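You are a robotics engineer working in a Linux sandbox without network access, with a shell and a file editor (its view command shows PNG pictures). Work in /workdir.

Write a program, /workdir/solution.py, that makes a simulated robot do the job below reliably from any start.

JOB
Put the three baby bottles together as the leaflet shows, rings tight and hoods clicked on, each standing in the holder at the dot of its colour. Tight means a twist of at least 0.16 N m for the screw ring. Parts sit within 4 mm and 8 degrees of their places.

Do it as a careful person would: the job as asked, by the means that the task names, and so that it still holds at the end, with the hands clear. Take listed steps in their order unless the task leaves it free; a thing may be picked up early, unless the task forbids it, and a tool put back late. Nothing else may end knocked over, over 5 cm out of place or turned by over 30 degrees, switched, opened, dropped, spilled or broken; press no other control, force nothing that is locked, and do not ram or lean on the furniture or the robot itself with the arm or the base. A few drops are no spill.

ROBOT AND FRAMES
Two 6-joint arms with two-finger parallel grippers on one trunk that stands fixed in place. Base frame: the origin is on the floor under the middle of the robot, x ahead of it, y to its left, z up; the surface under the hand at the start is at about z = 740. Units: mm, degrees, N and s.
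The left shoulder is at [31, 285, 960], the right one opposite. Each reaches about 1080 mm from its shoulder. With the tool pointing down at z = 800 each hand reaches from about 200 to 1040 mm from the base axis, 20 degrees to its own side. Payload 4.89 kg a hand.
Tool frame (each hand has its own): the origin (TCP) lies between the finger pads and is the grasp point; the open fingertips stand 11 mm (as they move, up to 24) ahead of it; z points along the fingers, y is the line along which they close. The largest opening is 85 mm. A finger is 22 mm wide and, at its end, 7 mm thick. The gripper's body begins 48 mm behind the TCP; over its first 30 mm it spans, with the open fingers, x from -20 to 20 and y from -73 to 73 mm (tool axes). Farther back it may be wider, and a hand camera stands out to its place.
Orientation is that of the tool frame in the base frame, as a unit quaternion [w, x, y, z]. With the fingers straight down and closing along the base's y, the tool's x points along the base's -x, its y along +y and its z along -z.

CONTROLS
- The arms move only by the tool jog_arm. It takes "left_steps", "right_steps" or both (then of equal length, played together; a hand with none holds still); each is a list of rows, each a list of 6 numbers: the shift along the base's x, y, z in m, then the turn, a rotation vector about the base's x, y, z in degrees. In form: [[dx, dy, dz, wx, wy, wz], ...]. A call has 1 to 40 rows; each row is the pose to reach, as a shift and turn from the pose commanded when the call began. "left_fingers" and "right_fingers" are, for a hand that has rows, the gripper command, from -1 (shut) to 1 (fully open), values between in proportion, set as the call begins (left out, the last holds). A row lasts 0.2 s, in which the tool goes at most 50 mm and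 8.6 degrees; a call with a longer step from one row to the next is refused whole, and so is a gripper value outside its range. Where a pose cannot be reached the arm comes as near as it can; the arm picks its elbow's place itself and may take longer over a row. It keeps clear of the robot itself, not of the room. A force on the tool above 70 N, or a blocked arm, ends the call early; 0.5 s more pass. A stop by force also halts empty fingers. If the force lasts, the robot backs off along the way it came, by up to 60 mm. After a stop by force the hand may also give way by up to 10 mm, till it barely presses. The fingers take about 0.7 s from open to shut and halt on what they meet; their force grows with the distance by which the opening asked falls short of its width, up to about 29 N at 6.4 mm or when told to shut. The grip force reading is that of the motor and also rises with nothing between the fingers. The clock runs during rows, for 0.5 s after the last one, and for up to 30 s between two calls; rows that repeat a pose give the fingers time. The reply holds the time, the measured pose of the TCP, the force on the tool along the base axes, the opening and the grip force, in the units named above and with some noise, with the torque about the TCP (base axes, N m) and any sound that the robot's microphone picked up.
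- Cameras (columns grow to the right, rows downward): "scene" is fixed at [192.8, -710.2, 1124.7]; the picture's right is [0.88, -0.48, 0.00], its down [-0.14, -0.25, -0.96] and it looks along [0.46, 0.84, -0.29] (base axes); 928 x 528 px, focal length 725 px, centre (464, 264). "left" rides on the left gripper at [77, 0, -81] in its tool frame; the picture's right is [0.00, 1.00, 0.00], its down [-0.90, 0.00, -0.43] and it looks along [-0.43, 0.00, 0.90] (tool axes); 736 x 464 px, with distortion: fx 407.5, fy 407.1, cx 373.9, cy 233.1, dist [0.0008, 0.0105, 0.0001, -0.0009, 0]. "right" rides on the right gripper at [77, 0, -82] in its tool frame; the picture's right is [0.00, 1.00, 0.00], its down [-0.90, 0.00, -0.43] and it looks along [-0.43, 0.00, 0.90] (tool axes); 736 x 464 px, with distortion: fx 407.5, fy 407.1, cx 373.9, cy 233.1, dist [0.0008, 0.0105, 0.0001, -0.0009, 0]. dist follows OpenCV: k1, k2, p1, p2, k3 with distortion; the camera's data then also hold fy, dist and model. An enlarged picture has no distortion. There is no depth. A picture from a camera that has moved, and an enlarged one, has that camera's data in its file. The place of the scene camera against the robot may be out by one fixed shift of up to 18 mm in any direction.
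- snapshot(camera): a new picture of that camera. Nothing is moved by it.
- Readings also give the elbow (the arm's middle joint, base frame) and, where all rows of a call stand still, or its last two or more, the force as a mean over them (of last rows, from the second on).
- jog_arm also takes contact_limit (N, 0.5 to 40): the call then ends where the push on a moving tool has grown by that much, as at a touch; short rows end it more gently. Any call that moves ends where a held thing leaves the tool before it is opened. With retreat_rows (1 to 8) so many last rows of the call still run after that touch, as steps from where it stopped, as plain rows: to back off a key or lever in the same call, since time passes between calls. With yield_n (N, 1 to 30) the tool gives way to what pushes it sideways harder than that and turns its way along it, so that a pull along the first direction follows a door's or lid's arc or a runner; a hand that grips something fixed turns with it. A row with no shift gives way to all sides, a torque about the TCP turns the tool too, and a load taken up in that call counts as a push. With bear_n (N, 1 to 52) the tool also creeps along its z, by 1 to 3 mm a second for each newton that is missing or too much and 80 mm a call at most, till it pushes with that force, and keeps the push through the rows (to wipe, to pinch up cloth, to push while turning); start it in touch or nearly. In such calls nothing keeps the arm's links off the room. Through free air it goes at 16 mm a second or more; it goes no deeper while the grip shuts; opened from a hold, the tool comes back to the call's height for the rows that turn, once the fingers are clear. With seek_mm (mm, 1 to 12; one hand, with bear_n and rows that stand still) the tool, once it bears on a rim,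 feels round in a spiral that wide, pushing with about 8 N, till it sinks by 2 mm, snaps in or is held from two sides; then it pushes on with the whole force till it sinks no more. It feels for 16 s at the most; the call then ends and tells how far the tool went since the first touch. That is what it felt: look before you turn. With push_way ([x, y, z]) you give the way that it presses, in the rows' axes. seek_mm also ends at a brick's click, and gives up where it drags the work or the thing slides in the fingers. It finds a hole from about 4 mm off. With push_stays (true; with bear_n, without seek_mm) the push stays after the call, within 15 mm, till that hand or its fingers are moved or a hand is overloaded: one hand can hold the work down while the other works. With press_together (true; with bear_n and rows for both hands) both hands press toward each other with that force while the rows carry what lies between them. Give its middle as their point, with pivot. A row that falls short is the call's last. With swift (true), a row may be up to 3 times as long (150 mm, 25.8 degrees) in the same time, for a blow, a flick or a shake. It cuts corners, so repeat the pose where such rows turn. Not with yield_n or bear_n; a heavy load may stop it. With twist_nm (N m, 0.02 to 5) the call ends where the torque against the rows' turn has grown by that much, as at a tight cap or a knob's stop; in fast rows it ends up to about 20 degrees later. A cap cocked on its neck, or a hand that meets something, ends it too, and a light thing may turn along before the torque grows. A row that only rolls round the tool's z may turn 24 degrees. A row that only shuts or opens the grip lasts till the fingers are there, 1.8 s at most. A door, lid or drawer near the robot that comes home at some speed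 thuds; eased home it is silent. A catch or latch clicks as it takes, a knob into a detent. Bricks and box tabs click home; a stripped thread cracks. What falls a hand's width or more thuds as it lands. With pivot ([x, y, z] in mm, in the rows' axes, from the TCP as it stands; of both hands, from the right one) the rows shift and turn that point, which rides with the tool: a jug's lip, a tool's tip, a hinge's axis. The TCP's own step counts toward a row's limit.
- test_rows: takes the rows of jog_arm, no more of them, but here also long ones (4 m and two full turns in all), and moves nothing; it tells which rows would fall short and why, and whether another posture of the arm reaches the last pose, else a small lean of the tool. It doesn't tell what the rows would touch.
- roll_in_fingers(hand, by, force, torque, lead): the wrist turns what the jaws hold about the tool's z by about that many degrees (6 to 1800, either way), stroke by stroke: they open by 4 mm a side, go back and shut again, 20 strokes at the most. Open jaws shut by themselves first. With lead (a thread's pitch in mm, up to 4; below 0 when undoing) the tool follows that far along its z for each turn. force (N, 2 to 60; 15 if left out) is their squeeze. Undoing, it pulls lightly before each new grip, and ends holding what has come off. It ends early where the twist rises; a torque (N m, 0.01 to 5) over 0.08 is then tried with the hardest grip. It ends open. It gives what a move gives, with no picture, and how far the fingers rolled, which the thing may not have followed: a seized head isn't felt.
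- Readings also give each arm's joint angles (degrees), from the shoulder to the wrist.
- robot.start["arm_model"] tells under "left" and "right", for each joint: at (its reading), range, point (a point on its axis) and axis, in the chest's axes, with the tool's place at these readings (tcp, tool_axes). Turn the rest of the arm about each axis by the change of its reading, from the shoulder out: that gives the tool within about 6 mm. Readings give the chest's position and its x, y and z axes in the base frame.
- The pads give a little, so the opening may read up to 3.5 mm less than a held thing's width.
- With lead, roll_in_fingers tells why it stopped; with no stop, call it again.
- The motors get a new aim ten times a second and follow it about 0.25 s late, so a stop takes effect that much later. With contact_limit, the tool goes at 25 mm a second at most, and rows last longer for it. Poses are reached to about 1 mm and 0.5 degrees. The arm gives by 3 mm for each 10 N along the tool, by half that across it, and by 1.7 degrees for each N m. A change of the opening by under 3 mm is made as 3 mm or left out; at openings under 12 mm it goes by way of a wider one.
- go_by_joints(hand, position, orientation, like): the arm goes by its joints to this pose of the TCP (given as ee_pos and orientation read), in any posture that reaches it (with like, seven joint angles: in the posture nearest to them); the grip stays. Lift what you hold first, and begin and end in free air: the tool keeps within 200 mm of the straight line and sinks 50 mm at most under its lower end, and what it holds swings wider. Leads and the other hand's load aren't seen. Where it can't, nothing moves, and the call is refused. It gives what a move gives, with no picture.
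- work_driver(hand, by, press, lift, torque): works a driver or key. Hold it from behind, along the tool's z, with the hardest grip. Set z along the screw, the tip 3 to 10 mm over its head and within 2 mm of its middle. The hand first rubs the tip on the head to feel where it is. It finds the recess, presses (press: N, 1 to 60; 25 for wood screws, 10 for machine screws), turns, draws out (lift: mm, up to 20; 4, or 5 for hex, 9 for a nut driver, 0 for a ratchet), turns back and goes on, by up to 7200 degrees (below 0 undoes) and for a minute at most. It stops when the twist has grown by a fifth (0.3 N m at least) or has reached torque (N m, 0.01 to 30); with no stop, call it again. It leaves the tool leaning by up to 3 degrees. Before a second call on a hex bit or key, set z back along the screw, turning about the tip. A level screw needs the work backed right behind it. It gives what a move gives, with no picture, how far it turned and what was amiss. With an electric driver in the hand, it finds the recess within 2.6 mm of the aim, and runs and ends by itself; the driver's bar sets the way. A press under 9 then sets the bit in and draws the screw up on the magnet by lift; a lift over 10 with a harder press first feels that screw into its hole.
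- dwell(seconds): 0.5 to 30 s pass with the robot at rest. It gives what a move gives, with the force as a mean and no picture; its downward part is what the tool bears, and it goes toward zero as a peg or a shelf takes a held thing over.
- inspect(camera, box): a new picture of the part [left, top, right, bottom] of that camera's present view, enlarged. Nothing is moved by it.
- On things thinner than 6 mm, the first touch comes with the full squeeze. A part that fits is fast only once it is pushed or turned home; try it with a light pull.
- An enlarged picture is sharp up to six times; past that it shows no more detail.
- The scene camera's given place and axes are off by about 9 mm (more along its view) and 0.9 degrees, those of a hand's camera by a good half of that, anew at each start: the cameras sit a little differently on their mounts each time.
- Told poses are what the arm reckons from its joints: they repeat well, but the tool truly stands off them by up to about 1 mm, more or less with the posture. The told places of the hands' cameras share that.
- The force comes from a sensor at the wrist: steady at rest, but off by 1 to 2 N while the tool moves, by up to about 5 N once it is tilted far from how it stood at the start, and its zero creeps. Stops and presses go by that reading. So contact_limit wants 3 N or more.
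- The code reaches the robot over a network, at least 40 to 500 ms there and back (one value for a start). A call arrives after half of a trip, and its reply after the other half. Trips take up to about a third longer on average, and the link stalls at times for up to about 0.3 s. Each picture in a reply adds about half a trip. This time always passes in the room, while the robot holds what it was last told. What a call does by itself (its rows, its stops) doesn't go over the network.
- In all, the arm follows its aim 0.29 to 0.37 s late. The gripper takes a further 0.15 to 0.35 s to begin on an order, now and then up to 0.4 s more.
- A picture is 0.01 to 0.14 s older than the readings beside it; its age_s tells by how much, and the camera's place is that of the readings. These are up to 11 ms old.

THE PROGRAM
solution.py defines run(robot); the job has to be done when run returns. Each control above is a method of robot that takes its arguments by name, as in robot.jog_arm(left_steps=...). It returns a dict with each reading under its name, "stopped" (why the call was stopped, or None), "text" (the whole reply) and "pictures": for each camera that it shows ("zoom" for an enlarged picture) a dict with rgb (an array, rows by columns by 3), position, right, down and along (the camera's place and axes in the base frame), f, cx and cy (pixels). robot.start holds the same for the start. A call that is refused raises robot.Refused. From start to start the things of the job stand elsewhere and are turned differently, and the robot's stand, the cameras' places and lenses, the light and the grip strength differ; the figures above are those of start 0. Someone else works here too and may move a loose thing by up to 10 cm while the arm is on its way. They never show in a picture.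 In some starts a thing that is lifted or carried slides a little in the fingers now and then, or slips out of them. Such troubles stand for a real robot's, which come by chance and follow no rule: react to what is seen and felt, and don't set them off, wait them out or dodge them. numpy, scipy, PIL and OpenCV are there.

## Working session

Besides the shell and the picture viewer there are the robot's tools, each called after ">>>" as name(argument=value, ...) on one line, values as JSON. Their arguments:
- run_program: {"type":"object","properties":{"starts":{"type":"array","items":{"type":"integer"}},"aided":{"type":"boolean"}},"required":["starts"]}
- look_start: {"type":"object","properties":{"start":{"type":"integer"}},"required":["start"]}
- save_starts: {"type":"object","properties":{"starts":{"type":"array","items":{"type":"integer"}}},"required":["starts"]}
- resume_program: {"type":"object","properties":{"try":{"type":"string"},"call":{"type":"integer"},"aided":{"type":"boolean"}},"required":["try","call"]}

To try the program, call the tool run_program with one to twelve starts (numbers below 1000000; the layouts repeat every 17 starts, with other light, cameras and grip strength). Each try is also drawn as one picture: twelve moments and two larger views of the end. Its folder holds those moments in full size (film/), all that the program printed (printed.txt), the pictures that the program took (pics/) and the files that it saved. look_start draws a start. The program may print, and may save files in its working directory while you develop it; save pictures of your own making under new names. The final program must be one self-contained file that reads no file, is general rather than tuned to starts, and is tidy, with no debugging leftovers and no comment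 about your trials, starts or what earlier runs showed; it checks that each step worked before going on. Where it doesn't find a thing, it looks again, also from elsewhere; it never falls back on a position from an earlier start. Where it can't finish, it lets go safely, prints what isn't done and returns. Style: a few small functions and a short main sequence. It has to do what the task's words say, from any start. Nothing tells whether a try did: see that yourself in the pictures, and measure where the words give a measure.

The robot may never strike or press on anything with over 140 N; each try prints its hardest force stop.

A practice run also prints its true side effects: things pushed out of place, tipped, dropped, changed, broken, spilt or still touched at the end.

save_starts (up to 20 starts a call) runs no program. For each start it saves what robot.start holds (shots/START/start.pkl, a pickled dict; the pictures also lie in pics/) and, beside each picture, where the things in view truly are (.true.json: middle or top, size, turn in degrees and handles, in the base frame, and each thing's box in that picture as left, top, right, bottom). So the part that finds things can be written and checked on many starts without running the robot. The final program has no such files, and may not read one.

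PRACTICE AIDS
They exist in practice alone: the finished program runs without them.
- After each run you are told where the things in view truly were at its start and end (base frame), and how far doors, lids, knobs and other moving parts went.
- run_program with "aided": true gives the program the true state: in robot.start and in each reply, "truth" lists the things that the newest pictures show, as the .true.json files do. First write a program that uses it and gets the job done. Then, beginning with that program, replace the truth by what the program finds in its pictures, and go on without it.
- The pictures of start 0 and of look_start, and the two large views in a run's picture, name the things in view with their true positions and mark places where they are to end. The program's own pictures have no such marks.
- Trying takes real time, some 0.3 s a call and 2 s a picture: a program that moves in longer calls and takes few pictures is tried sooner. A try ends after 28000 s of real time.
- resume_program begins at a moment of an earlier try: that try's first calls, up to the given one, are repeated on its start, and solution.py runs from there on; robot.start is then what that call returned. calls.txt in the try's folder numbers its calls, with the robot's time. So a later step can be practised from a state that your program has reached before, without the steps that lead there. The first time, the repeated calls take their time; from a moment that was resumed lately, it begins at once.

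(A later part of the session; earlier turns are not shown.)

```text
truly, at the start (base frame, mm): bottle holder middle [676.0, 140.0, 767.0], turned -90.0 degrees; baby bottle middle [784.0, -38.0, 805.0], turned 14.0 degrees; vent insert middle [561.0, 239.0, 760.0], turned 162.0 degrees; bottle teat middle [597.0, 1.0, 768.0], turned -86.0 degrees; baby bottle middle [944.0, 378.0, 766.0], turned 92.0 degrees; vent insert middle [528.0, 455.0, 755.0], turned 11.0 degrees; bottle teat middle [616.0, -150.0, 768.0], turned -128.0 degrees; baby bottle middle [772.0, -182.0, 805.0], turned 87.0 degrees; vent insert middle [563.0, 326.0, 760.0], turned -177.0 degrees; bottle teat middle [568.0, -221.0, 764.0], turned -7.0 degrees; screw ring middle [687.0, 350.0, 759.0], turned -169.0 degrees; bottle hood middle [695.0, -60.0, 772.0], turned -90.0 degrees; screw ring middle [660.0, -217.0, 757.0], turned 6.0 degrees; bottle hood middle [805.0, 369.0, 772.0], turned -91.0 degrees; screw ring middle [676.0, 482.0, 759.0], turned -9.0 degrees; bottle hood middle [835.0, 230.0, 772.0], turned -123.0 degrees
truly, at the end (base frame, mm): bottle holder middle [678.0, 136.0, 767.0], turned -90.0 degrees; baby bottle middle [687.0, 222.0, 811.0], turned 46.0 degrees; baby bottle middle [686.0, 136.0, 811.0], turned 164.0 degrees; baby bottle middle [688.0, 50.0, 811.0], turned 72.0 degrees; bottle teat middle [688.0, 50.0, 886.0], turned -8.0 degrees; screw ring middle [688.0, 222.0, 865.0], turned 23.0 degrees; bottle hood middle [688.0, 222.0, 888.0], turned -60.0 degrees; screw ring middle [687.0, 136.0, 865.0], turned -83.0 degrees; bottle hood middle [687.0, 136.0, 888.0], turned -92.0 degrees; screw ring middle [688.0, 50.0, 865.0], turned 159.0 degrees; bottle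 hood middle [688.0, 50.0, 888.0], turned -124.0 degrees; enamel tray middle [565.0, -655.0, 754.0], turned -90.0 degrees
ilt 0]> snug 0.49 shift [0.  0.1 0. ] 
 795 1680.0   press_hood  yellow
 796 1683.1      fingers left 0 -> 0.0 24.6 F [-0.4  2.  -0.2]
 800 1689.9      * stopped in row 7 (left hand): the force on the tool changed by as much as was asked; the commanded pose now li [] [687.7 135.7 935.3] F [-1.   1.1  1.3]
 800 1689.9      approach left [687.5 135.9 936. ] short -0.74 off [ 0.2 -0.2 -0.7] F [-1.   1.1  1.3]
 801 1692.6      *  ['heard: snap'] [688.4 135.7 933.1] F [-2.2  1.4 29.3]
 804 1697.7  do_step  hood pink
 804 1697.7   examine  <pink hood [834.3 228.8 752.1] t2 s1.00 [err [-1.6 -0.8  2.6] true tilt 0]>
 811 1713.5      study <pink hood [834.7 229.8 750.3] t0 s0.97 [err [-0.3 -0.3  0.8] true tilt 0]> snug 0.76
 811 1713.5   = examine <pink hood [834.7 229.7 750. ] t0 s0.97 [err [-0.3 -0.3  0.5] true tilt 0]> 
 811 1713.5   take  <pink hood [834.7 229.7 750. ] t0 s0.97 [err [-0.3 -0.3  0.5] true tilt 0]> <left h11 lean0 op68 m12 tilt0>
 814 1718.2      seen <pink hood [834.5 229.8 750. ] t0 s0.99 [err [-0.5 -0.2  0.5] true tilt 0]> snug 0.80 shift [-0.2  0.1  0. ] 
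 817 1726.8      approach left [834.5 229.8 776.1] short None off [-0.2  0.2  0.2] F [-0.7  1.3  0.5]
 818 1729.3      fingers left 0 -> 46.1 30.8 F [-1.   1.4  0.5]
 820 1732.7   = take left 
 824 1738.2       H[687.3 135.9 756. ] -0.07
 824 1738.2     seen <pink ring [686.6  49.4 856. ] t0 s0.93 [err [-1.4 -0.6  0. ] true tilt 0]> snug 0.48 shift [-0.6 -0.5  0. ] 
 824 1738.2   lower_onto left <pink hood [686.6  49.4 866.5] t0 s0.00 [err [  0.6 -86.6   1. ] true tilt 0]>
 826 1745.6      * stopped in row 17 (left hand): the force on the tool changed by as much as was asked; the commanded pose now l [] [686.7  49.5 892.3] F [-1.2  1.5  1.3]
 826 1745.6      approach left [686.4  49.4 893.1] short -0.80 off [ 0.3  0.1 -0.8] F [-1.2  1.5  1.3]
 830 1750.8     seen <pink hood [686.7  49.3 866.5] t0 s0.95 [err [-0.3 -0.7  0. ] true tilt 0]> snug 0.66 shift [ 0.1 -0.1  0. ] 
 830 1750.8   press_hood  pink
 831 1753.5      fingers left 0 -> 0.0 18.6 F [-1.3  1.4 -1. ]
 835 1760.3      * stopped in row 7 (left hand): the force on the tool changed by as much as was asked; the commanded pose now li [] [687.9  49.4 935.3] F [-1.   1.3  1.9]
 835 1760.3      approach left [687.2  49.9 936. ] short -0.74 off [ 0.7 -0.5 -0.7] F [-1.   1.3  1.9]
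 836 1763.0      *  ['heard: snap'] [688.3  49.3 933.3] F [-2.5  3.1 28.9]
 839 1768.0  clear_hands 
All three bottles are put together.
 841 1773.3  END cpu 64

start 108: the program ran to its end; ended at 1268 s after 671 calls; force stops 0; side effects: none; picture: runs/017_start108/film.png
truly, at the start (base frame, mm): bottle holder middle [626.0, 90.0, 767.0], turned -90.0 degrees; baby bottle middle [785.0, -5.0, 805.0], turned 56.0 degrees; vent insert middle [619.0, 460.0, 755.0], turned 26.0 degrees; bottle teat middle [498.0, 214.0, 768.0], turned 180.0 degrees; baby bottle middle [780.0, 420.0, 805.0], turned -115.0 degrees; vent insert middle [539.0, 117.0, 760.0], turned 41.0 degrees; bottle teat middle [479.0, -82.0, 764.0], turned 21.0 degrees; baby bottle middle [783.0, -146.0, 805.0], turned 20.0 degrees; vent insert middle [714.0, 388.0, 760.0], turned -3.0 degrees; bottle teat middle [817.0, -217.0, 763.0], turned 148.0 degrees; screw ring middle [645.0, 290.0, 759.0], turned -90.0 degrees; bottle hood middle [620.0, -113.0, 772.0], turned 93.0 degrees; screw ring middle [626.0, -199.0, 759.0], turned 139.0 degrees; bottle hood middle [779.0, 290.0, 772.0], turned -142.0 degrees; screw ring middle [628.0, 362.0, 759.0], turned -68.0 degrees; bottle hood middle [759.0, 122.0, 772.0], turned 131.0 degrees
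truly, at the end (base frame, mm): bottle holder middle [625.0, 109.0, 767.0], turned -89.0 degrees; baby bottle middle [633.0, 195.0, 811.0], turned 43.0 degrees; vent insert middle [619.0, 460.0, 755.0], turned 26.0 degrees; baby bottle middle [635.0, 109.0, 811.0], turned -139.0 degrees; bottle teat middle [636.0, 22.0, 886.0], turned 12.0 degrees; baby bottle middle [636.0, 22.0, 811.0], turned 4.0 degrees; bottle teat middle [817.0, -217.0, 763.0], turned 148.0 degrees; screw ring middle [633.0, 195.0, 865.0], turned 53.0 degrees; bottle hood middle [633.0, 195.0, 888.0], turned 76.0 degrees; screw ring middle [626.0, -199.0, 759.0], turned 140.0 degrees; bottle hood middle [779.0, 290.0, 772.0], turned -142.0 degrees; screw ring middle [636.0, 22.0, 865.0], turned 104.0 degrees; bottle hood middle [636.0, 22.0, 888.0], turned 146.0 degrees; cross handle middle [515.0, 695.0, 748.0], turned -70.0 degrees; enamel tray middle [515.0, -705.0, 754.0], turned -90.0 degrees; valve shroud middle [600.0, 685.0, 757.0], turned -90.0 degrees
 0. ] 
 623 1183.0   press_hood  teal
 624 1185.2      fingers right 0 -> 0.0 31.7 F [-0.8  0.7 -0.7]
 628 1191.1      * stopped in row 7 (right hand): the force on the tool changed by as much as was asked; the commanded pose now l [] [634.5 196.8 935.3] F [-0.6  0.8  0.5]
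 628 1191.1      approach right [634.7 196.7 936. ] short -0.74 off [-0.2  0.1 -0.7] F [-0.6  0.8  0.5]
 629 1193.5      *  ['heard: snap'] [635.2 197.7 933.3] F [-1.5  0.  28. ]
 632 1197.9  do_step  hood pink
 632 1197.9   examine  <pink hood [758.5 121.8 751. ] t5 s0.99 [err [0.8 1.5 1.4] true tilt 0]>
 641 1217.4      study <pink hood [758.5 123.1 750.2] t1 s0.97 [err [-0.2  1.2  0.7] true tilt 0]> snug 0.78
 641 1217.4   = examine <pink hood [758.8 123.2 750. ] t0 s0.97 [err [-0.2  1.2  0.5] true tilt 0]> 
 641 1217.4   take  <pink hood [758.8 123.2 750. ] t0 s0.97 [err [-0.2  1.2  0.5] true tilt 0]> <left h11 lean0 op68 m12 tilt0>
 644 1220.9      seen <pink hood [759.  123.2 750. ] t0 s0.97 [err [0.  1.2 0.5] true tilt 0]> snug 0.79 shift [ 0.3 -0.   0. ] 
 647 1228.3      approach left [759.  123.2 776.1] short None off [0.3 0.9 0.1] F [-0.7  0.6 -0.5]
 648 1230.5      fingers left 0 -> 45.1 43.1 F [-0.5  0.   0.1]
 650 1233.4   = take left 
 654 1237.7       H[634.6 110.3 756. ] 0.74
 654 1237.7     seen <pink ring [635.5  23.5 856. ] t0 s0.59 [err [-0.5  0.5  0. ] true tilt 0]> snug 0.39 shift [-0.3 -0.8  0. ] 
 654 1237.7   lower_onto left <pink hood [635.5  23.5 866.5] t0 s0.00 [err [ -0.5  -0.5 -94. ] true tilt 0]>
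 656 1244.0      * stopped in row 17 (left hand): the force on the tool changed by as much as was asked; the commanded pose now l [] [635.8  23.4 892.3] F [0.2 0.9 1.6]
 656 1244.0      approach left [635.5  23.6 893.1] short -0.80 off [ 0.3 -0.2 -0.8] F [0.2 0.9 1.6]
 660 1248.4     seen <pink hood [635.5  23.9 866.5] t0 s0.89 [err [-0.5  0.9  0. ] true tilt 0]> snug 0.64 shift [0.  0.4 0. ] 
 660 1248.4   press_hood  pink
 661 1250.5      fingers left 0 -> 0.0 34.5 F [ 0.2 -0.1 -0.5]
 665 1256.3      * stopped in row 7 (left hand): the force on the tool changed by as much as was asked; the commanded pose now li [] [635.5  23.9 935.1] F [ 0.3 -0.1  0.8]
 665 1256.3      approach left [635.8  24.3 936. ] short -0.94 off [-0.3 -0.4 -0.9] F [ 0.3 -0.1  0.8]
 666 1258.7      *  ['heard: snap'] [636.6  23.1 932.7] F [-2.6  0.9 27.5]
 669 1263.0  clear_hands 
Not done: bottle (yellow), vent (yellow), teat (yellow), ring (yellow), hood (yellow)
 671 1267.5  END cpu 162

start 109: the program ran to its end; ended at 1573 s after 863 calls; force stops 0; side effects: none; picture: runs/017_start109/film.png
truly, at the start (base frame, mm): bottle holder middle [673.0, 140.0, 767.0], turned -91.0 degrees; baby bottle middle [776.0, -42.0, 805.0], turned -115.0 degrees; vent insert middle [593.0, 478.0, 760.0], turned -39.0 degrees; bottle teat middle [585.0, -4.0, 768.0], turned -29.0 degrees; baby bottle middle [787.0, 468.0, 805.0], turned -120.0 degrees; vent insert middle [528.0, 313.0, 750.0], turned -16.0 degrees; bottle teat middle [578.0, 104.0, 768.0], turned 33.0 degrees; baby bottle middle [952.0, -148.0, 766.0], turned -105.0 degrees; vent insert middle [587.0, 396.0, 760.0], turned -62.0 degrees; bottle teat middle [535.0, -85.0, 768.0], turned 180.0 degrees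; screw ring middle [697.0, 340.0, 759.0], turned -91.0 degrees; bottle hood middle [699.0, -65.0, 772.0], turned 99.0 degrees; screw ring middle [711.0, -194.0, 759.0], turned 1.0 degrees; bottle hood middle [827.0, 297.0, 772.0], turned -177.0 degrees; screw ring middle [695.0, 472.0, 759.0], turned 23.0 degrees; bottle hood middle [825.0, 173.0, 772.0], turned -138.0 degrees
truly, at the end (base frame, mm): bottle holder middle [674.0, 142.0, 767.0], turned -91.0 degrees; baby bottle middle [685.0, 229.0, 811.0], turned -87.0 degrees; baby bottle middle [683.0, 142.0, 811.0], turned -137.0 degrees; baby bottle middle [682.0, 57.0, 811.0], turned -31.0 degrees; bottle teat middle [683.0, 57.0, 886.0], turned 162.0 degrees; screw ring middle [685.0, 229.0, 865.0], turned 94.0 degrees; bottle hood middle [685.0, 229.0, 888.0], turned 130.0 degrees; screw ring middle [683.0, 142.0, 865.0], turned 169.0 degrees; bottle hood middle [683.0, 142.0, 888.0], turned -179.0 degrees; screw ring middle [682.0, 57.0, 865.0], turned -165.0 degrees; bottle hood middle [682.0, 57.0, 888.0], turned -125.0 degrees; enamel tray middle [565.0, -655.0, 754.0], turned -90.0 degrees
 ] true tilt 0]> snug 0.67 shift [-0.2 -0.   0. ] 
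 817 1493.0   press_hood  yellow
 818 1495.2      fingers left 0 -> 0.0 29.7 F [-0.3 -1.  -0.2]
 822 1501.0      * stopped in row 7 (left hand): the force on the tool changed by as much as was asked; the commanded pose now li [] [682.6 140.2 934.8] F [-0.3 -1.2  1.4]
 822 1501.0      approach left [682.9 140.9 936. ] short -1.24 off [-0.3 -0.7 -1.2] F [-0.3 -1.2  1.4]
 823 1503.4      *  ['heard: snap'] [683.2 140.2 932.6] F [-2.6 -0.9 28.4]
 826 1507.8  do_step  hood pink
 826 1507.8   examine  <pink hood [822.4 172.4 751.9] t2 s1.00 [err [-1.7 -0.7  2.4] true tilt 0]>
 833 1521.3      study <pink hood [824.4 172.4 750.3] t0 s0.99 [err [-0.6 -0.7  0.8] true tilt 0]> snug 0.88
 833 1521.3   = examine <pink hood [824.4 172.3 750. ] t0 s0.99 [err [-0.6 -0.7  0.5] true tilt 0]> 
 833 1521.3   take  <pink hood [824.4 172.3 750. ] t0 s0.99 [err [-0.6 -0.7  0.5] true tilt 0]> <left h11 lean0 op68 m12 tilt0>
 836 1526.1      seen <pink hood [824.6 172.4 750. ] t0 s1.00 [err [-0.4 -0.6  0.5] true tilt 0]> snug 0.88 shift [0.2 0.1 0. ] 
 839 1533.5      approach left [824.6 172.4 776.1] short None off [-0.4  0.1  0.2] F [-0.3 -0.8  0.3]
 840 1535.8      fingers left 0 -> 45.4 38.9 F [-0.4 -0.6  2.6]
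 842 1538.8   = take left 
 846 1543.3       H[683.1 141.  756. ] -1.38
 846 1543.3     seen <pink ring [681.1  56.2 856. ] t0 s0.96 [err [-0.9 -0.8  0. ] true tilt 0]> snug 0.59 shift [0.1 1.2 0. ] 
 846 1543.3   lower_onto left <pink hood [681.1  56.2 866.5] t0 s0.00 [err [ -1.9 -85.8   1. ] true tilt 0]>
 848 1549.7      * stopped in row 17 (left hand): the force on the tool changed by as much as was asked; the commanded pose now l [] [680.5  56.5 892.7] F [-0.2 -0.9  1.4]
 848 1549.7      approach left [680.5  56.2 893.2] short -0.50 off [ 0.   0.3 -0.5] F [-0.2 -0.9  1.4]
 852 1554.0     seen <pink hood [681.3  56.3 866.5] t0 s0.90 [err [ 0.3 -0.7  0. ] true tilt 0]> snug 0.70 shift [0.2 0.1 0. ] 
 852 1554.0   press_hood  pink
 853 1556.1      fingers left 0 -> 0.0 32.2 F [ 0.  -0.8 -0.3]
 857 1562.0      * stopped in row 7 (left hand): the force on the tool changed by as much as was asked; the commanded pose now li [] [681.3  54.8 935. ] F [-0.6 -0.3  1.5]
 857 1562.0      approach left [681.  55. 936.] short -1.04 off [ 0.3 -0.2 -1. ] F [-0.6 -0.3  1.5]
 858 1564.4      *  ['heard: snap'] [681.9  54.2 932.6] F [-1.9  0.4 29.4]
 861 1568.8  clear_hands 
All three bottles are put together.
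 863 1573.4  END cpu 72

start 111: the program ran to its end; ended at 1437 s after 822 calls; force stops 0; side effects: none; picture: runs/017_start111/film.png
truly, at the start (base frame, mm): bottle holder middle [623.0, 147.0, 767.0], turned -91.0 degrees; baby bottle middle [738.0, 4.0, 805.0], turned -34.0 degrees; vent insert middle [574.0, 497.0, 760.0], turned -18.0 degrees; bottle teat middle [498.0, 152.0, 768.0], turned -41.0 degrees; baby bottle middle [761.0, 456.0, 805.0], turned 163.0 degrees; vent insert middle [478.0, 440.0, 754.0], turned -165.0 degrees; bottle teat middle [602.0, -114.0, 768.0], turned 49.0 degrees; baby bottle middle [773.0, -137.0, 805.0], turned -26.0 degrees; vent insert middle [467.0, 298.0, 755.0], turned -83.0 degrees; bottle teat middle [726.0, -218.0, 763.0], turned -168.0 degrees; screw ring middle [639.0, 366.0, 759.0], turned 12.0 degrees; bottle hood middle [660.0, -23.0, 772.0], turned 91.0 degrees; screw ring middle [610.0, -199.0, 759.0], turned -39.0 degrees; bottle hood middle [745.0, 346.0, 772.0], turned -91.0 degrees; screw ring middle [648.0, 483.0, 759.0], turned -126.0 degrees; bottle hood middle [780.0, 247.0, 772.0], turned -128.0 degrees
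truly, at the end (base frame, mm): bottle holder middle [625.0, 146.0, 767.0], turned -91.0 degrees; baby bottle middle [636.0, 231.0, 811.0], turned -19.0 degrees; baby bottle middle [635.0, 145.0, 811.0], turned 146.0 degrees; baby bottle middle [634.0, 60.0, 811.0], turned -44.0 degrees; bottle teat middle [634.0, 60.0, 886.0], turned -33.0 degrees; screw ring middle [636.0, 231.0, 865.0], turned -178.0 degrees; bottle hood middle [636.0, 231.0, 888.0], turned 30.0 degrees; screw ring middle [635.0, 145.0, 865.0], turned 127.0 degrees; bottle hood middle [635.0, 145.0, 888.0], turned -113.0 degrees; screw ring middle [634.0, 60.0, 865.0], turned 43.0 degrees; bottle hood middle [634.0, 60.0, 888.0], turned -129.0 degrees; enamel tray middle [515.0, -655.0, 754.0], turned -90.0 degrees
e tilt 0]> snug 0.57 shift [-1.2  0.1  0. ] 
 776 1361.1   press_hood  yellow
 777 1363.2      fingers left 0 -> 0.0 26.0 F [0.4 0.  0.2]
 781 1368.7      * stopped in row 7 (left hand): the force on the tool changed by as much as was asked; the commanded pose now li [] [635.1 145.7 934.2] F [ 0.  -0.3  1.3]
 781 1368.7      approach left [634.9 146.  936. ] short -1.84 off [ 0.2 -0.3 -1.8] F [ 0.  -0.3  1.3]
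 782 1371.0      *  ['heard: snap'] [636.  144.9 932.7] F [-3.6  1.2 26. ]
 785 1375.0  do_step  hood pink
 785 1375.0   examine  <pink hood [780.6 245.5 751.6] t6 s1.00 [err [-0.9  0.   2. ] true tilt 0]>
 792 1386.2      study <pink hood [779.6 247.2 750. ] t0 s1.00 [err [-0.5  0.   0.5] true tilt 0]> snug 0.79
 792 1386.2   = examine <pink hood [779.5 247.  750. ] t0 s1.00 [err [-0.5  0.   0.5] true tilt 0]> 
 792 1386.2   take  <pink hood [779.5 247.  750. ] t0 s1.00 [err [-0.5  0.   0.5] true tilt 0]> <left h11 lean0 op68 m12 tilt0>
 795 1392.2      seen <pink hood [779.4 247.2 750. ] t0 s0.97 [err [-0.6  0.2  0.5] true tilt 0]> snug 0.84 shift [-0.1  0.2  0. ] 
 798 1399.2      approach left [779.4 247.2 776.1] short None off [-0.2  0.7  0.4] F [0.2 0.4 0.1]
 799 1401.3      fingers left 0 -> 45.5 30.6 F [-0.5  0.2  3.3]
 801 1404.0   = take left 
 805 1408.4       H[635.  145.7 756. ] -0.72
 805 1408.4     seen <pink ring [633.6  59.6 856. ] t0 s0.96 [err [-0.4 -0.4  0. ] true tilt 0]> snug 0.58 shift [-0.3 -0.   0. ] 
 805 1408.4   lower_onto left <pink hood [633.6  59.6 866.5] t0 s0.00 [err [ -1.4 -85.4   1. ] true tilt 0]>
 807 1414.4      * stopped in row 17 (left hand): the force on the tool changed by as much as was asked; the commanded pose now l [] [633.8  59.7 892.7] F [-0.2 -0.3  1. ]
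 807 1414.4      approach left [633.5  59.7 893.4] short -0.70 off [ 0.3  0.  -0.7] F [-0.2 -0.3  1. ]
 811 1418.4     seen <pink hood [634.1  59.6 866.5] t0 s0.91 [err [ 0.1 -0.4  0. ] true tilt 0]> snug 0.68 shift [ 0.4 -0.1  0. ] 
 811 1418.4   press_hood  pink
 812 1420.3      fingers left 0 -> 0.0 23.2 F [-0.6 -0.2 -0.2]
 816 1425.9      * stopped in row 7 (left hand): the force on the tool changed by as much as was asked; the commanded pose now li [] [633.7  59.8 934.6] F [-0.3 -0.5  0.8]
 816 1425.9      approach left [633.9  59.7 936. ] short -1.44 off [-0.2  0.1 -1.4] F [-0.3 -0.5  0.8]
 817 1428.2      *  ['heard: snap'] [634.7  59.7 932.4] F [-3.9  1.1 29.5]
 820 1432.2  clear_hands 
All three bottles are put together.
 822 1436.5  END cpu 69

start 113: the program ran to its end; ended at 1669 s after 863 calls; force stops 0; side effects: none; picture: runs/017_start113/film.png
truly, at the start (base frame, mm): bottle holder middle [714.0, 71.0, 767.0], turned -174.0 degrees; baby bottle middle [772.0, -64.0, 805.0], turned -64.0 degrees; vent insert middle [568.0, 191.0, 760.0], turned -69.0 degrees; bottle teat middle [864.0, -186.0, 763.0], turned 142.0 degrees; baby bottle middle [831.0, 430.0, 805.0], turned -94.0 degrees; vent insert middle [528.0, 393.0, 755.0], turned -65.0 degrees; bottle teat middle [541.0, 60.0, 768.0], turned 175.0 degrees; baby bottle middle [740.0, -205.0, 805.0], turned 64.0 degrees; vent insert middle [670.0, 230.0, 760.0], turned -65.0 degrees; bottle teat middle [565.0, -152.0, 768.0], turned 100.0 degrees; screw ring middle [695.0, 300.0, 759.0], turned -91.0 degrees; bottle hood middle [675.0, -39.0, 772.0], turned -56.0 degrees; screw ring middle [659.0, -217.0, 757.0], turned 74.0 degrees; bottle hood middle [795.0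, 340.0, 772.0], turned -90.0 degrees; screw ring middle [716.0, 443.0, 759.0], turned -22.0 degrees; bottle hood middle [840.0, 262.0, 772.0], turned -104.0 degrees
truly, at the end (base frame, mm): bottle holder middle [715.0, 72.0, 767.0], turned -175.0 degrees; baby bottle middle [803.0, 70.0, 811.0], turned -120.0 degrees; vent insert middle [715.0, 63.0, 862.0], turned -143.0 degrees; bottle teat middle [632.0, 56.0, 886.0], turned 50.0 degrees; baby bottle middle [715.0, 63.0, 811.0], turned 167.0 degrees; bottle teat middle [762.0, 64.0, 825.0], turned 72.0 degrees; baby bottle middle [631.0, 56.0, 811.0], turned -20.0 degrees; screw ring middle [803.0, 70.0, 865.0], turned 11.0 degrees; bottle hood middle [803.0, 70.0, 888.0], turned -131.0 degrees; screw ring middle [659.0, -218.0, 757.0], turned 74.0 degrees; bottle hood middle [795.0, 340.0, 772.0], turned -90.0 degrees; screw ring middle [631.0, 56.0, 865.0], turned 54.0 degrees; bottle hood middle [631.0, 56.0, 888.0], turned 171.0 degrees; enamel tray middle [565.0, -655.0, 754.0], turned -90.0 degrees
 [-0.1 -0.2  0. ] 
 817 1583.9   press_hood  teal
 818 1586.2      fingers left 0 -> 0.0 25.5 F [ 0.1  0.2 -0.4]
 822 1592.3      * stopped in row 7 (left hand): the force on the tool changed by as much as was asked; the commanded pose now li [] [801.1  70.8 935.3] F [-0.6  0.8  0.5]
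 822 1592.3      approach left [801.3  70.7 936. ] short -0.74 off [-0.2  0.1 -0.7] F [-0.6  0.8  0.5]
 823 1594.7      *  ['heard: snap'] [802.3  71.2 933.1] F [-2.7  1.5 27.2]
 826 1599.6  do_step  hood pink
 826 1599.6   examine  <pink hood [840.8 262.4 752.9] t5 s1.00 [err [-1.1  0.7  3.3] true tilt 0]>
 833 1612.6      study <pink hood [839.8 262.5 750. ] t0 s0.98 [err [-0.2  0.5  0.5] true tilt 0]> snug 0.85
 833 1612.6   = examine <pink hood [839.8 262.5 750. ] t0 s0.98 [err [-0.2  0.5  0.5] true tilt 0]> 
 833 1612.6   take  <pink hood [839.8 262.5 750. ] t0 s0.98 [err [-0.2  0.5  0.5] true tilt 0]> <left h11 lean0 op68 m12 tilt0>
 836 1616.7      seen <pink hood [839.7 262.6 750. ] t0 s0.98 [err [-0.3  0.6  0.5] true tilt 0]> snug 0.85 shift [-0.1  0.1  0. ] 
 839 1624.7      approach left [839.7 262.6 776.1] short None off [0.3 0.2 0.2] F [-0.8  0.6  0.4]
 840 1627.0      fingers left 0 -> 44.4 31.5 F [-0.9  0.8  0.4]
 842 1630.2   = take left 
 846 1636.4       H[715.8  63.1 756. ] -84.75
 846 1636.4     seen <pink ring [630.4  56.4 856. ] t0 s0.93 [err [0.4 0.4 0. ] true tilt 0]> snug 0.48 shift [0.3 1.2 0. ] 
 846 1636.4   lower_onto left <pink hood [630.4  56.4 866.5] t0 s0.00 [err [  0.4   1.4 -95. ] true tilt 0]>
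 848 1643.0      * stopped in row 17 (left hand): the force on the tool changed by as much as was asked; the commanded pose now l [] [630.8  55.9 892.3] F [-1.2  0.   1.1]
 848 1643.0      approach left [630.4  56.1 893. ] short -0.70 off [ 0.4 -0.2 -0.7] F [-1.2  0.   1.1]
 852 1647.9     seen <pink hood [630.3  56.5 866.5] t0 s0.96 [err [-0.7  0.5  0. ] true tilt 0]> snug 0.74 shift [-0.1  0.1  0. ] 
 852 1647.9   press_hood  pink
 853 1650.2      fingers left 0 -> 0.0 26.1 F [-0.8  0.4 -0.5]
 857 1656.4      * stopped in row 7 (left hand): the force on the tool changed by as much as was asked; the commanded pose now li [] [631.  55. 935.] F [-0.4  1.4  0.7]
 857 1656.4      approach left [630.1  55.2 936. ] short -1.04 off [ 0.9 -0.2 -1. ] F [-0.4  1.4  0.7]
 858 1658.9      *  ['heard: snap'] [632.1  54.3 933.2] F [-3.   1.4 26.3]
 861 1663.5  clear_hands 
Not done: vent (yellow), teat (yellow), ring (yellow), hood (yellow)
 863 1668.5  END cpu 90

start 114: the program ran to its end; ended at 1717 s after 916 calls; force stops 0; side effects: none; picture: runs/017_start114/film.png
truly, at the start (base frame, mm): bottle holder middle [675.0, 138.0, 767.0], turned -88.0 degrees; baby bottle middle [830.0, -30.0, 805.0], turned -58.0 degrees; vent insert middle [530.0, 492.0, 755.0], turned -46.0 degrees; bottle teat middle [564.0, -21.0, 768.0], turned -29.0 degrees; baby bottle middle [761.0, 431.0, 805.0], turned -135.0 degrees; vent insert middle [521.0, 244.0, 750.0], turned 78.0 degrees; bottle teat middle [688.0, -108.0, 768.0], turned 49.0 degrees; baby bottle middle [839.0, -293.0, 765.0], turned -178.0 degrees; vent insert middle [549.0, 167.0, 760.0], turned 84.0 degrees; bottle teat middle [562.0, -147.0, 768.0], turned 157.0 degrees; screw ring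 middle [688.0, 338.0, 759.0], turned -88.0 degrees; bottle hood middle [702.0, -39.0, 772.0], turned 79.0 degrees; screw ring middle [690.0, -216.0, 758.0], turned -52.0 degrees; bottle hood middle [818.0, 354.0, 772.0], turned 99.0 degrees; screw ring middle [681.0, 472.0, 759.0], turned 93.0 degrees; bottle hood middle [821.0, 212.0, 772.0], turned 164.0 degrees
truly, at the end (base frame, mm): bottle holder middle [676.0, 139.0, 767.0], turned -88.0 degrees; baby bottle middle [683.0, 225.0, 811.0], turned -43.0 degrees; baby bottle middle [686.0, 138.0, 811.0], turned -149.0 degrees; baby bottle middle [688.0, 53.0, 811.0], turned -164.0 degrees; bottle teat middle [688.0, 53.0, 886.0], turned 141.0 degrees; screw ring middle [683.0, 225.0, 865.0], turned 98.0 degrees; bottle hood middle [683.0, 225.0, 888.0], turned 19.0 degrees; screw ring middle [686.0, 138.0, 865.0], turned 58.0 degrees; bottle hood middle [686.0, 138.0, 888.0], turned 107.0 degrees; screw ring middle [688.0, 53.0, 865.0], turned -95.0 degrees; bottle hood middle [688.0, 53.0, 888.0], turned 166.0 degrees; enamel tray middle [565.0, -655.0, 754.0], turned -90.0 degrees
tilt 0]> snug 0.51 shift [-1.2  0.4  0. ] 
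 870 1633.6   press_hood  yellow
 871 1635.8      fingers left 0 -> 0.0 23.0 F [-0.7 -0.1 -0.3]
 875 1641.8      * stopped in row 7 (left hand): the force on the tool changed by as much as was asked; the commanded pose now li [] [685.4 137.9 935.4] F [-0.7  0.3  1.9]
 875 1641.8      approach left [685.  138.2 936. ] short -0.64 off [ 0.4 -0.3 -0.6] F [-0.7  0.3  1.9]
 876 1644.3      *  ['heard: snap'] [686.1 137.6 933.4] F [-1.8  0.6 26.8]
 879 1648.8  do_step  hood pink
 879 1648.8   examine  <pink hood [821.6 211.5 751.4] t2 s1.00 [err [ 0.5 -1.4  1.9] true tilt 0]>
 886 1663.3      study <pink hood [820.7 210.9 750.3] t1 s0.97 [err [-0.6 -1.3  0.8] true tilt 0]> snug 0.83
 886 1663.3   = examine <pink hood [820.4 210.7 750. ] t0 s0.97 [err [-0.6 -1.3  0.5] true tilt 0]> 
 886 1663.3   take  <pink hood [820.4 210.7 750. ] t0 s0.97 [err [-0.6 -1.3  0.5] true tilt 0]> <left h11 lean0 op68 m12 tilt0>
 889 1667.6      seen <pink hood [820.6 210.7 750. ] t0 s0.95 [err [-0.4 -1.3  0.5] true tilt 0]> snug 0.85 shift [ 0.3 -0.   0. ] 
 892 1675.5      approach left [820.6 210.7 776.1] short None off [ 0.3 -0.5  0.7] F [-1.   0.4  0.7]
 893 1677.6      fingers left 0 -> 44.9 31.0 F [-0.6  0.5  0.6]
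 895 1680.7   = take left 
 899 1685.4       H[685.1 138.3 756. ] 1.59
 899 1685.4     seen <pink ring [687.   51.7 856. ] t0 s0.97 [err [-1.  -1.3  0. ] true tilt 0]> snug 0.57 shift [-0.4 -0.7  0. ] 
 899 1685.4   lower_onto left <pink hood [687.   51.7 866.5] t0 s0.00 [err [  1.  -86.3   1. ] true tilt 0]>
 901 1691.9      * stopped in row 17 (left hand): the force on the tool changed by as much as was asked; the commanded pose now l [] [687.3  51.7 892.7] F [-0.4  0.2  1.4]
 901 1691.9      approach left [687.1  51.7 893.5] short -0.80 off [ 0.2  0.  -0.8] F [-0.4  0.2  1.4]
 905 1696.6     seen <pink hood [687.1  51.8 866.5] t0 s0.96 [err [-0.9 -1.2  0. ] true tilt 0]> snug 0.70 shift [0.1 0.1 0. ] 
 905 1696.6   press_hood  pink
 906 1699.0      fingers left 0 -> 0.0 23.9 F [-0.7  0.4 -0.1]
 910 1705.0      * stopped in row 7 (left hand): the force on the tool changed by as much as was asked; the commanded pose now li [] [687.8  52.1 935.3] F [-0.8  0.8  2. ]
 910 1705.0      approach left [687.4  52.4 936. ] short -0.74 off [ 0.4 -0.3 -0.7] F [-0.8  0.8  2. ]
 911 1707.5      *  ['heard: snap'] [688.4  51.8 933. ] F [-2.2  1.4 27.5]
 914 1711.9  clear_hands 
All three bottles are put together.
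 916 1716.6  END cpu 82

start 115: the program ran to its end; ended at 1628 s after 778 calls; force stops 0; side effects: none; picture: runs/017_start115/film.png
truly, at the start (base frame, mm): bottle holder middle [726.0, 132.0, 767.0], turned -90.0 degrees; baby bottle middle [853.0, 39.0, 805.0], turned -55.0 degrees; vent insert middle [618.0, 239.0, 760.0], turned -75.0 degrees; bottle teat middle [571.0, 13.0, 763.0], turned 89.0 degrees; baby bottle middle [923.0, 571.0, 765.0], turned 161.0 degrees; vent insert middle [614.0, 436.0, 760.0], turned 39.0 degrees; bottle teat middle [623.0, 79.0, 768.0], turned 180.0 degrees; baby bottle middle [880.0, -120.0, 805.0], turned 134.0 degrees; vent insert middle [632.0, 163.0, 760.0], turned 51.0 degrees; bottle teat middle [591.0, -130.0, 768.0], turned 11.0 degrees; screw ring middle [746.0, 331.0, 759.0], turned -90.0 degrees; bottle hood middle [723.0, -73.0, 772.0], turned -122.0 degrees; screw ring middle [724.0, -166.0, 759.0], turned 19.0 degrees; bottle hood middle [813.0, 341.0, 772.0], turned 0.0 degrees; screw ring middle [768.0, 469.0, 759.0], turned -98.0 degrees; bottle hood middle [871.0, 255.0, 772.0], turned 83.0 degrees
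truly, at the end (base frame, mm): bottle holder middle [726.0, 133.0, 767.0], turned -90.0 degrees; baby bottle middle [735.0, 218.0, 811.0], turned -42.0 degrees; bottle teat middle [736.0, 48.0, 886.0], turned 27.0 degrees; baby bottle middle [736.0, 133.0, 811.0], turned 149.0 degrees; baby bottle middle [736.0, 48.0, 811.0], turned 118.0 degrees; screw ring middle [735.0, 218.0, 865.0], turned 97.0 degrees; bottle hood middle [735.0, 218.0, 888.0], turned -92.0 degrees; screw ring middle [736.0, 133.0, 865.0], turned -128.0 degrees; bottle hood middle [736.0, 133.0, 888.0], turned -1.0 degrees; screw ring middle [736.0, 48.0, 865.0], turned 74.0 degrees; bottle hood middle [736.0, 48.0, 888.0], turned 82.0 degrees; enamel tray middle [615.0, -655.0, 754.0], turned -90.0 degrees
 [0.2 0.2 0. ] true tilt 0]> snug 0.48 shift [-1.2  0.1  0. ] 
 732 1535.7   press_hood  yellow
 733 1538.3      fingers left 0 -> 0.0 24.0 F [-0.4 -0.2  0.1]
 737 1545.0      * stopped in row 7 (left hand): the force on the tool changed by as much as was asked; the commanded pose now li [] [736.  132.5 934.8] F [-0.6  0.3  1.9]
 737 1545.0      approach left [736.1 132.7 936. ] short -1.24 off [-0.1 -0.2 -1.2] F [-0.6  0.3  1.9]
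 738 1547.6      *  ['heard: snap'] [736.6 132.6 932.8] F [-1.4 -0.3 26.7]
 741 1552.8  do_step  hood pink
 741 1552.8   examine  <pink hood [872.7 254.6 750.6] t3 s1.00 [err [0.6 0.4 1. ] true tilt 0]>
 748 1567.7      study <pink hood [871.5 255.5 750.3] t1 s0.99 [err [0.2 0.3 0.8] true tilt 0]> snug 0.88
 748 1567.7   = examine <pink hood [871.2 255.3 750. ] t0 s0.99 [err [0.2 0.3 0.5] true tilt 0]> 
 748 1567.7   take  <pink hood [871.2 255.3 750. ] t0 s0.99 [err [0.2 0.3 0.5] true tilt 0]> <left h11 lean0 op68 m12 tilt0>
 751 1573.0      seen <pink hood [871.3 255.6 750. ] t0 s0.99 [err [0.3 0.6 0.5] true tilt 0]> snug 0.93 shift [0.2 0.2 0. ] 
 754 1581.5      approach left [871.3 255.6 776.1] short None off [0.3 0.4 0.5] F [-0.2 -0.2  1. ]
 755 1584.0      fingers left 0 -> 45.6 29.7 F [-0.4 -0.3  0.9]
 757 1587.3   = take left 
 761 1592.8       H[736.4 132.6 756. ] -0.18
 761 1592.8     seen <pink ring [735.8  47.4 856. ] t0 s0.96 [err [-0.2 -0.6  0. ] true tilt 0]> snug 0.58 shift [-0.4  0.8  0. ] 
 761 1592.8   lower_onto left <pink hood [735.8  47.4 866.5] t0 s0.00 [err [ -0.2 -85.6   1. ] true tilt 0]>
 763 1600.1      * stopped in row 17 (left hand): the force on the tool changed by as much as was asked; the commanded pose now l [] [735.8  47.  892.7] F [-0.4 -0.2  1.6]
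 763 1600.1      approach left [735.9  47.4 893.3] short -0.60 off [-0.1 -0.4 -0.6] F [-0.4 -0.2  1.6]
 767 1605.0     seen <pink hood [735.8  47.8 866.5] t0 s0.95 [err [-0.2 -0.2  0. ] true tilt 0]> snug 0.68 shift [0.  0.4 0. ] 
 767 1605.0   press_hood  pink
 768 1607.9      fingers left 0 -> 0.0 24.2 F [-0.7 -0.1  0.3]
 772 1614.7      * stopped in row 7 (left hand): the force on the tool changed by as much as was asked; the commanded pose now li [] [736.8  46.5 935. ] F [-0.4 -0.2  1.5]
 772 1614.7      approach left [736.2  46.6 936. ] short -1.04 off [ 0.6 -0.1 -1. ] F [-0.4 -0.2  1.5]
 773 1617.3      *  ['heard: snap'] [737.5  45.7 932.7] F [-2.   1.2 27.7]
 776 1622.3  clear_hands 
All three bottles are put together.
 778 1627.5  END cpu 64
```

```bash
cd /workdir && ls runs | tail -20 && wc -l dev/p*.py dev/dbg.py && cat dev/dbg.py
```

```text
012_start29
013_start8
014_start8
015_start0
015_start3
015_start5
015_start8
016_start8
017_start102
017_start103
017_start104
017_start105
017_start106
017_start107
017_start108
017_start109
017_start111
017_start113
017_start114
017_start115
  155 dev/p0_head.py
  208 dev/p1_vision.py
  190 dev/p2_find.py
  133 dev/p3_room.py
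  256 dev/p4_plan.py
  177 dev/p5_robot.py
  444 dev/p6_job.py
   97 dev/dbg.py
 1660 total


# ================= DEV ONLY
import time as _t, functools as _f, traceback as _tb
np.set_printoptions(precision=1, suppress=True, linewidth=200)
_S = {"n": 0, "truth": [], "clock": 0, "depth": 0, "pic": 0}
_KIND = {'baby bottle': 'bottle', 'vent insert': 'vent', 'bottle teat': 'teat', 'screw ring': 'ring', 'bottle hood': 'hood', 'bottle holder': 'holder'}
def _log(*a):
    print("%4d %6.1f %s" % (_S["n"], _S["clock"], " " * _S["depth"]), *a)
def _true(part):
    c = [t for t in _S["truth"] if _KIND.get(t["name"]) == part.kind]
    if not c: return ""
    t = min(c, key=lambda t: np.linalg.norm(np.array(t["centre"]) - part.middle))
    return " [err %s true tilt %s]" % (part.middle - t["centre"], t["tilt"])
def _d(x):
    if isinstance(x, Part): return "<%s %s t%.0f s%.2f%s>" % (x, x.foot, x.tilt, x.score, _true(x))
    if isinstance(x, Grasp): return "<%s h%g lean%g op%g m%.0f tilt%.0f>" % (x.hand, x.grip.height, x.grip.lean, x.opening, x.merit, angle_between(x.pose.rotation[:, 2], -UP))
    if isinstance(x, Arm): return x.hand
    if isinstance(x, Pose): return "P%s" % x.position
    if isinstance(x, Holder): return "H%s %.2f" % (x.cup_of(x.order[1]), x.back)
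    if isinstance(x, (Cell, Room, View)) or callable(x): return ""
    if isinstance(x, list) and x and isinstance(x[0], tuple) and not hasattr(x[0], "_fields"): return ""
    if isinstance(x, (tuple, list)): return "(" + " ".join(map(_d, x))[:700] + ")"
    if isinstance(x, float): return "%.2f" % x
    return str(x)
def _wrap(name, head=True, after=None):
    f = globals()[name]
    @_f.wraps(f)
    def g(*a, **k):
        if head: _log(name, *map(_d, a))
        _S["depth"] += 1; t0 = _t.process_time()
        try: r = f(*a, **k)
        except Trouble as e:
            _log("!!", name, e); raise
        finally: _S["depth"] -= 1
        if head == 0 and after: pass
        elif r is not None or not head: _log("=", name, _d(r), "cpu %.1f" % (_t.process_time() - t0) if _t.process_time() - t0 > 2 else "")
        if after: after(r, *a, **k)
        return r
    globals()[name] = g
_call = Cell.call
def _c(self, control, **k):
    r = _call(self, control, **k); _S["n"] += 1; _S["clock"] = r.get("clock", _S["clock"])
    if r.get("truth"):
        _S["truth"] = r["truth"]["things"] if isinstance(r["truth"], dict) else r["truth"]
    extra = [l[:150] for l in r["text"].splitlines() if l.startswith("heard") or "fell short" in l or "slid" in l]
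    if r["stopped"] or extra:
        h = "left" if "left_steps" in k else "right"
        _log("  *", (r["stopped"] or "")[:110], extra, np.array(r.get(h + "_ee_pos", 0)), "F", np.array(r.get(h + "_ft_force", 0)))
    return r
Cell.call = _c
def _crop(view, parts, size=260):
    part = parts[0]; u, v = view.project(part.middle); r = part.size * 1.6 * view.focal[0] / ((part.middle - view.position) @ view.axes[2]); s = size / 2 / r
    rgb = np.ascontiguousarray(view.told['rgb'][:, :, ::-1])
    if 'dist' in view.told: rgb = cv2.undistort(rgb, np.vstack([np.c_[np.diag(view.focal), view.centre], [0, 0, 1]]), np.array(view.told['dist'], float))
    im = cv2.warpAffine(rgb, np.array([[s, 0, -(u - r) * s + .5 * s - .5], [0, s, -(v - r) * s + .5 * s - .5]]), (size, size), flags=cv2.INTER_CUBIC)
    for p, col in zip(parts, ((0, 0, 255), (0, 255, 0))):
        if p is not None:
            for a, b in view.project(contour(p, view.position)[0]):
                cv2.circle(im, (int(((a - u + r + .5) * s - .5) * 16), int(((b - v + r + .5) * s - .5) * 16)), 12, col, -1, cv2.LINE_AA, 4)
    return im
def _save(tag, view, parts):
    _S["pic"] += 1; im = _crop(view, parts); t = "%d %s" % (_S["n"], tag)
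    cv2.putText(im, t, (3, 13), 0, .45, (0, 0, 0), 3); cv2.putText(im, t, (3, 13), 0, .45, (255, 255, 255), 1)
    cv2.imwrite("fit_%04d_%03d_%s.jpg" % (_S["n"], _S["pic"], tag.split()[0]), im)
def _refind(r, part, view, within, motions=SHIFTS[:2]):
    tries = [part, fit(part, [view], motions, (6, 4))]
    seen = snuggest([fit(start, [view], motions, (2.5, 1.5, 1, 1), sharp=True) for start in tries], [view], 1)[0]
    _log("  seen", _d(seen), "snug %.2f" % snugness(seen, [view]), "shift", seen.foot - part.foot, "REJECT" if r is None else "")
    _save("refind %.2f/%.2f%s" % (seen.score, snugness(seen, [view]), " NO" if r is None else ""), view, [part, seen])
def _study(r, part, views):
    _log("  study", _d(r), "snug %.2f" % snugness(r, views))
    for v in views: _save("study %.2f/%.2f" % (r.score, snugness(r, views)), v, [part, r])
def _survey(r, cell):
    _log(_d(cell.room.holder), [t["centre"] for t in _S["truth"] if "holder" in t["name"]], "leaflet", cell.room.leaflet[0])
    for p in cell.room.loose: _log("   ", _d(p))
    _log("built", cell.room.built)
_fing = Arm.fingers
def _fi(self, gap):
    _fing(self, gap)
    if gap < 30: _log("  fingers", self.hand, gap, "->", self.reading("finger_gap"), self.reading("finger_force"), "F", self.reading("ft_force"))
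Arm.fingers = _fi
_app = Arm.approach
def _ap(self, goal, *a, **k):
    r = _app(self, goal, *a, **k); _log("  approach", self.hand, goal.position, "short", _d(r if r is None else float(r)), "off", self.pose.position - goal.position, "F", self.reading("ft_force")); return r
Arm.approach = _ap
for _n in "do_step clear_hands put_away take put_down examine lower_onto look_at_seat make_room_to_screw steady_bottle press_hood plan_move".split(): _wrap(_n)
for _n in ["stroke_ring"]: _wrap(_n, False)
_wrap("shift_of", False, _refind); _wrap("study", False, _study); _wrap("survey", True, _survey)
_wrap("sight_holder", False, lambda r, room, *a: _log("   ", _d(room.holder)))
_wrap("calibrate", True, lambda r, cell, hand, *a, **k: _log("   mount", hand, np.round(cell.arms[hand].mount, 2).tolist(), "white", np.round(cell.arms[hand].white * 100, 2).tolist(), len(cell.arms[hand].sightings), _d(cell.room.holder)) )
PATIENCE = 3
_run = run
def run(robot):
    try: _run(robot)
    except Exception: print(_tb.format_exc())
    _log("END cpu %.0f" % _t.process_time())
```

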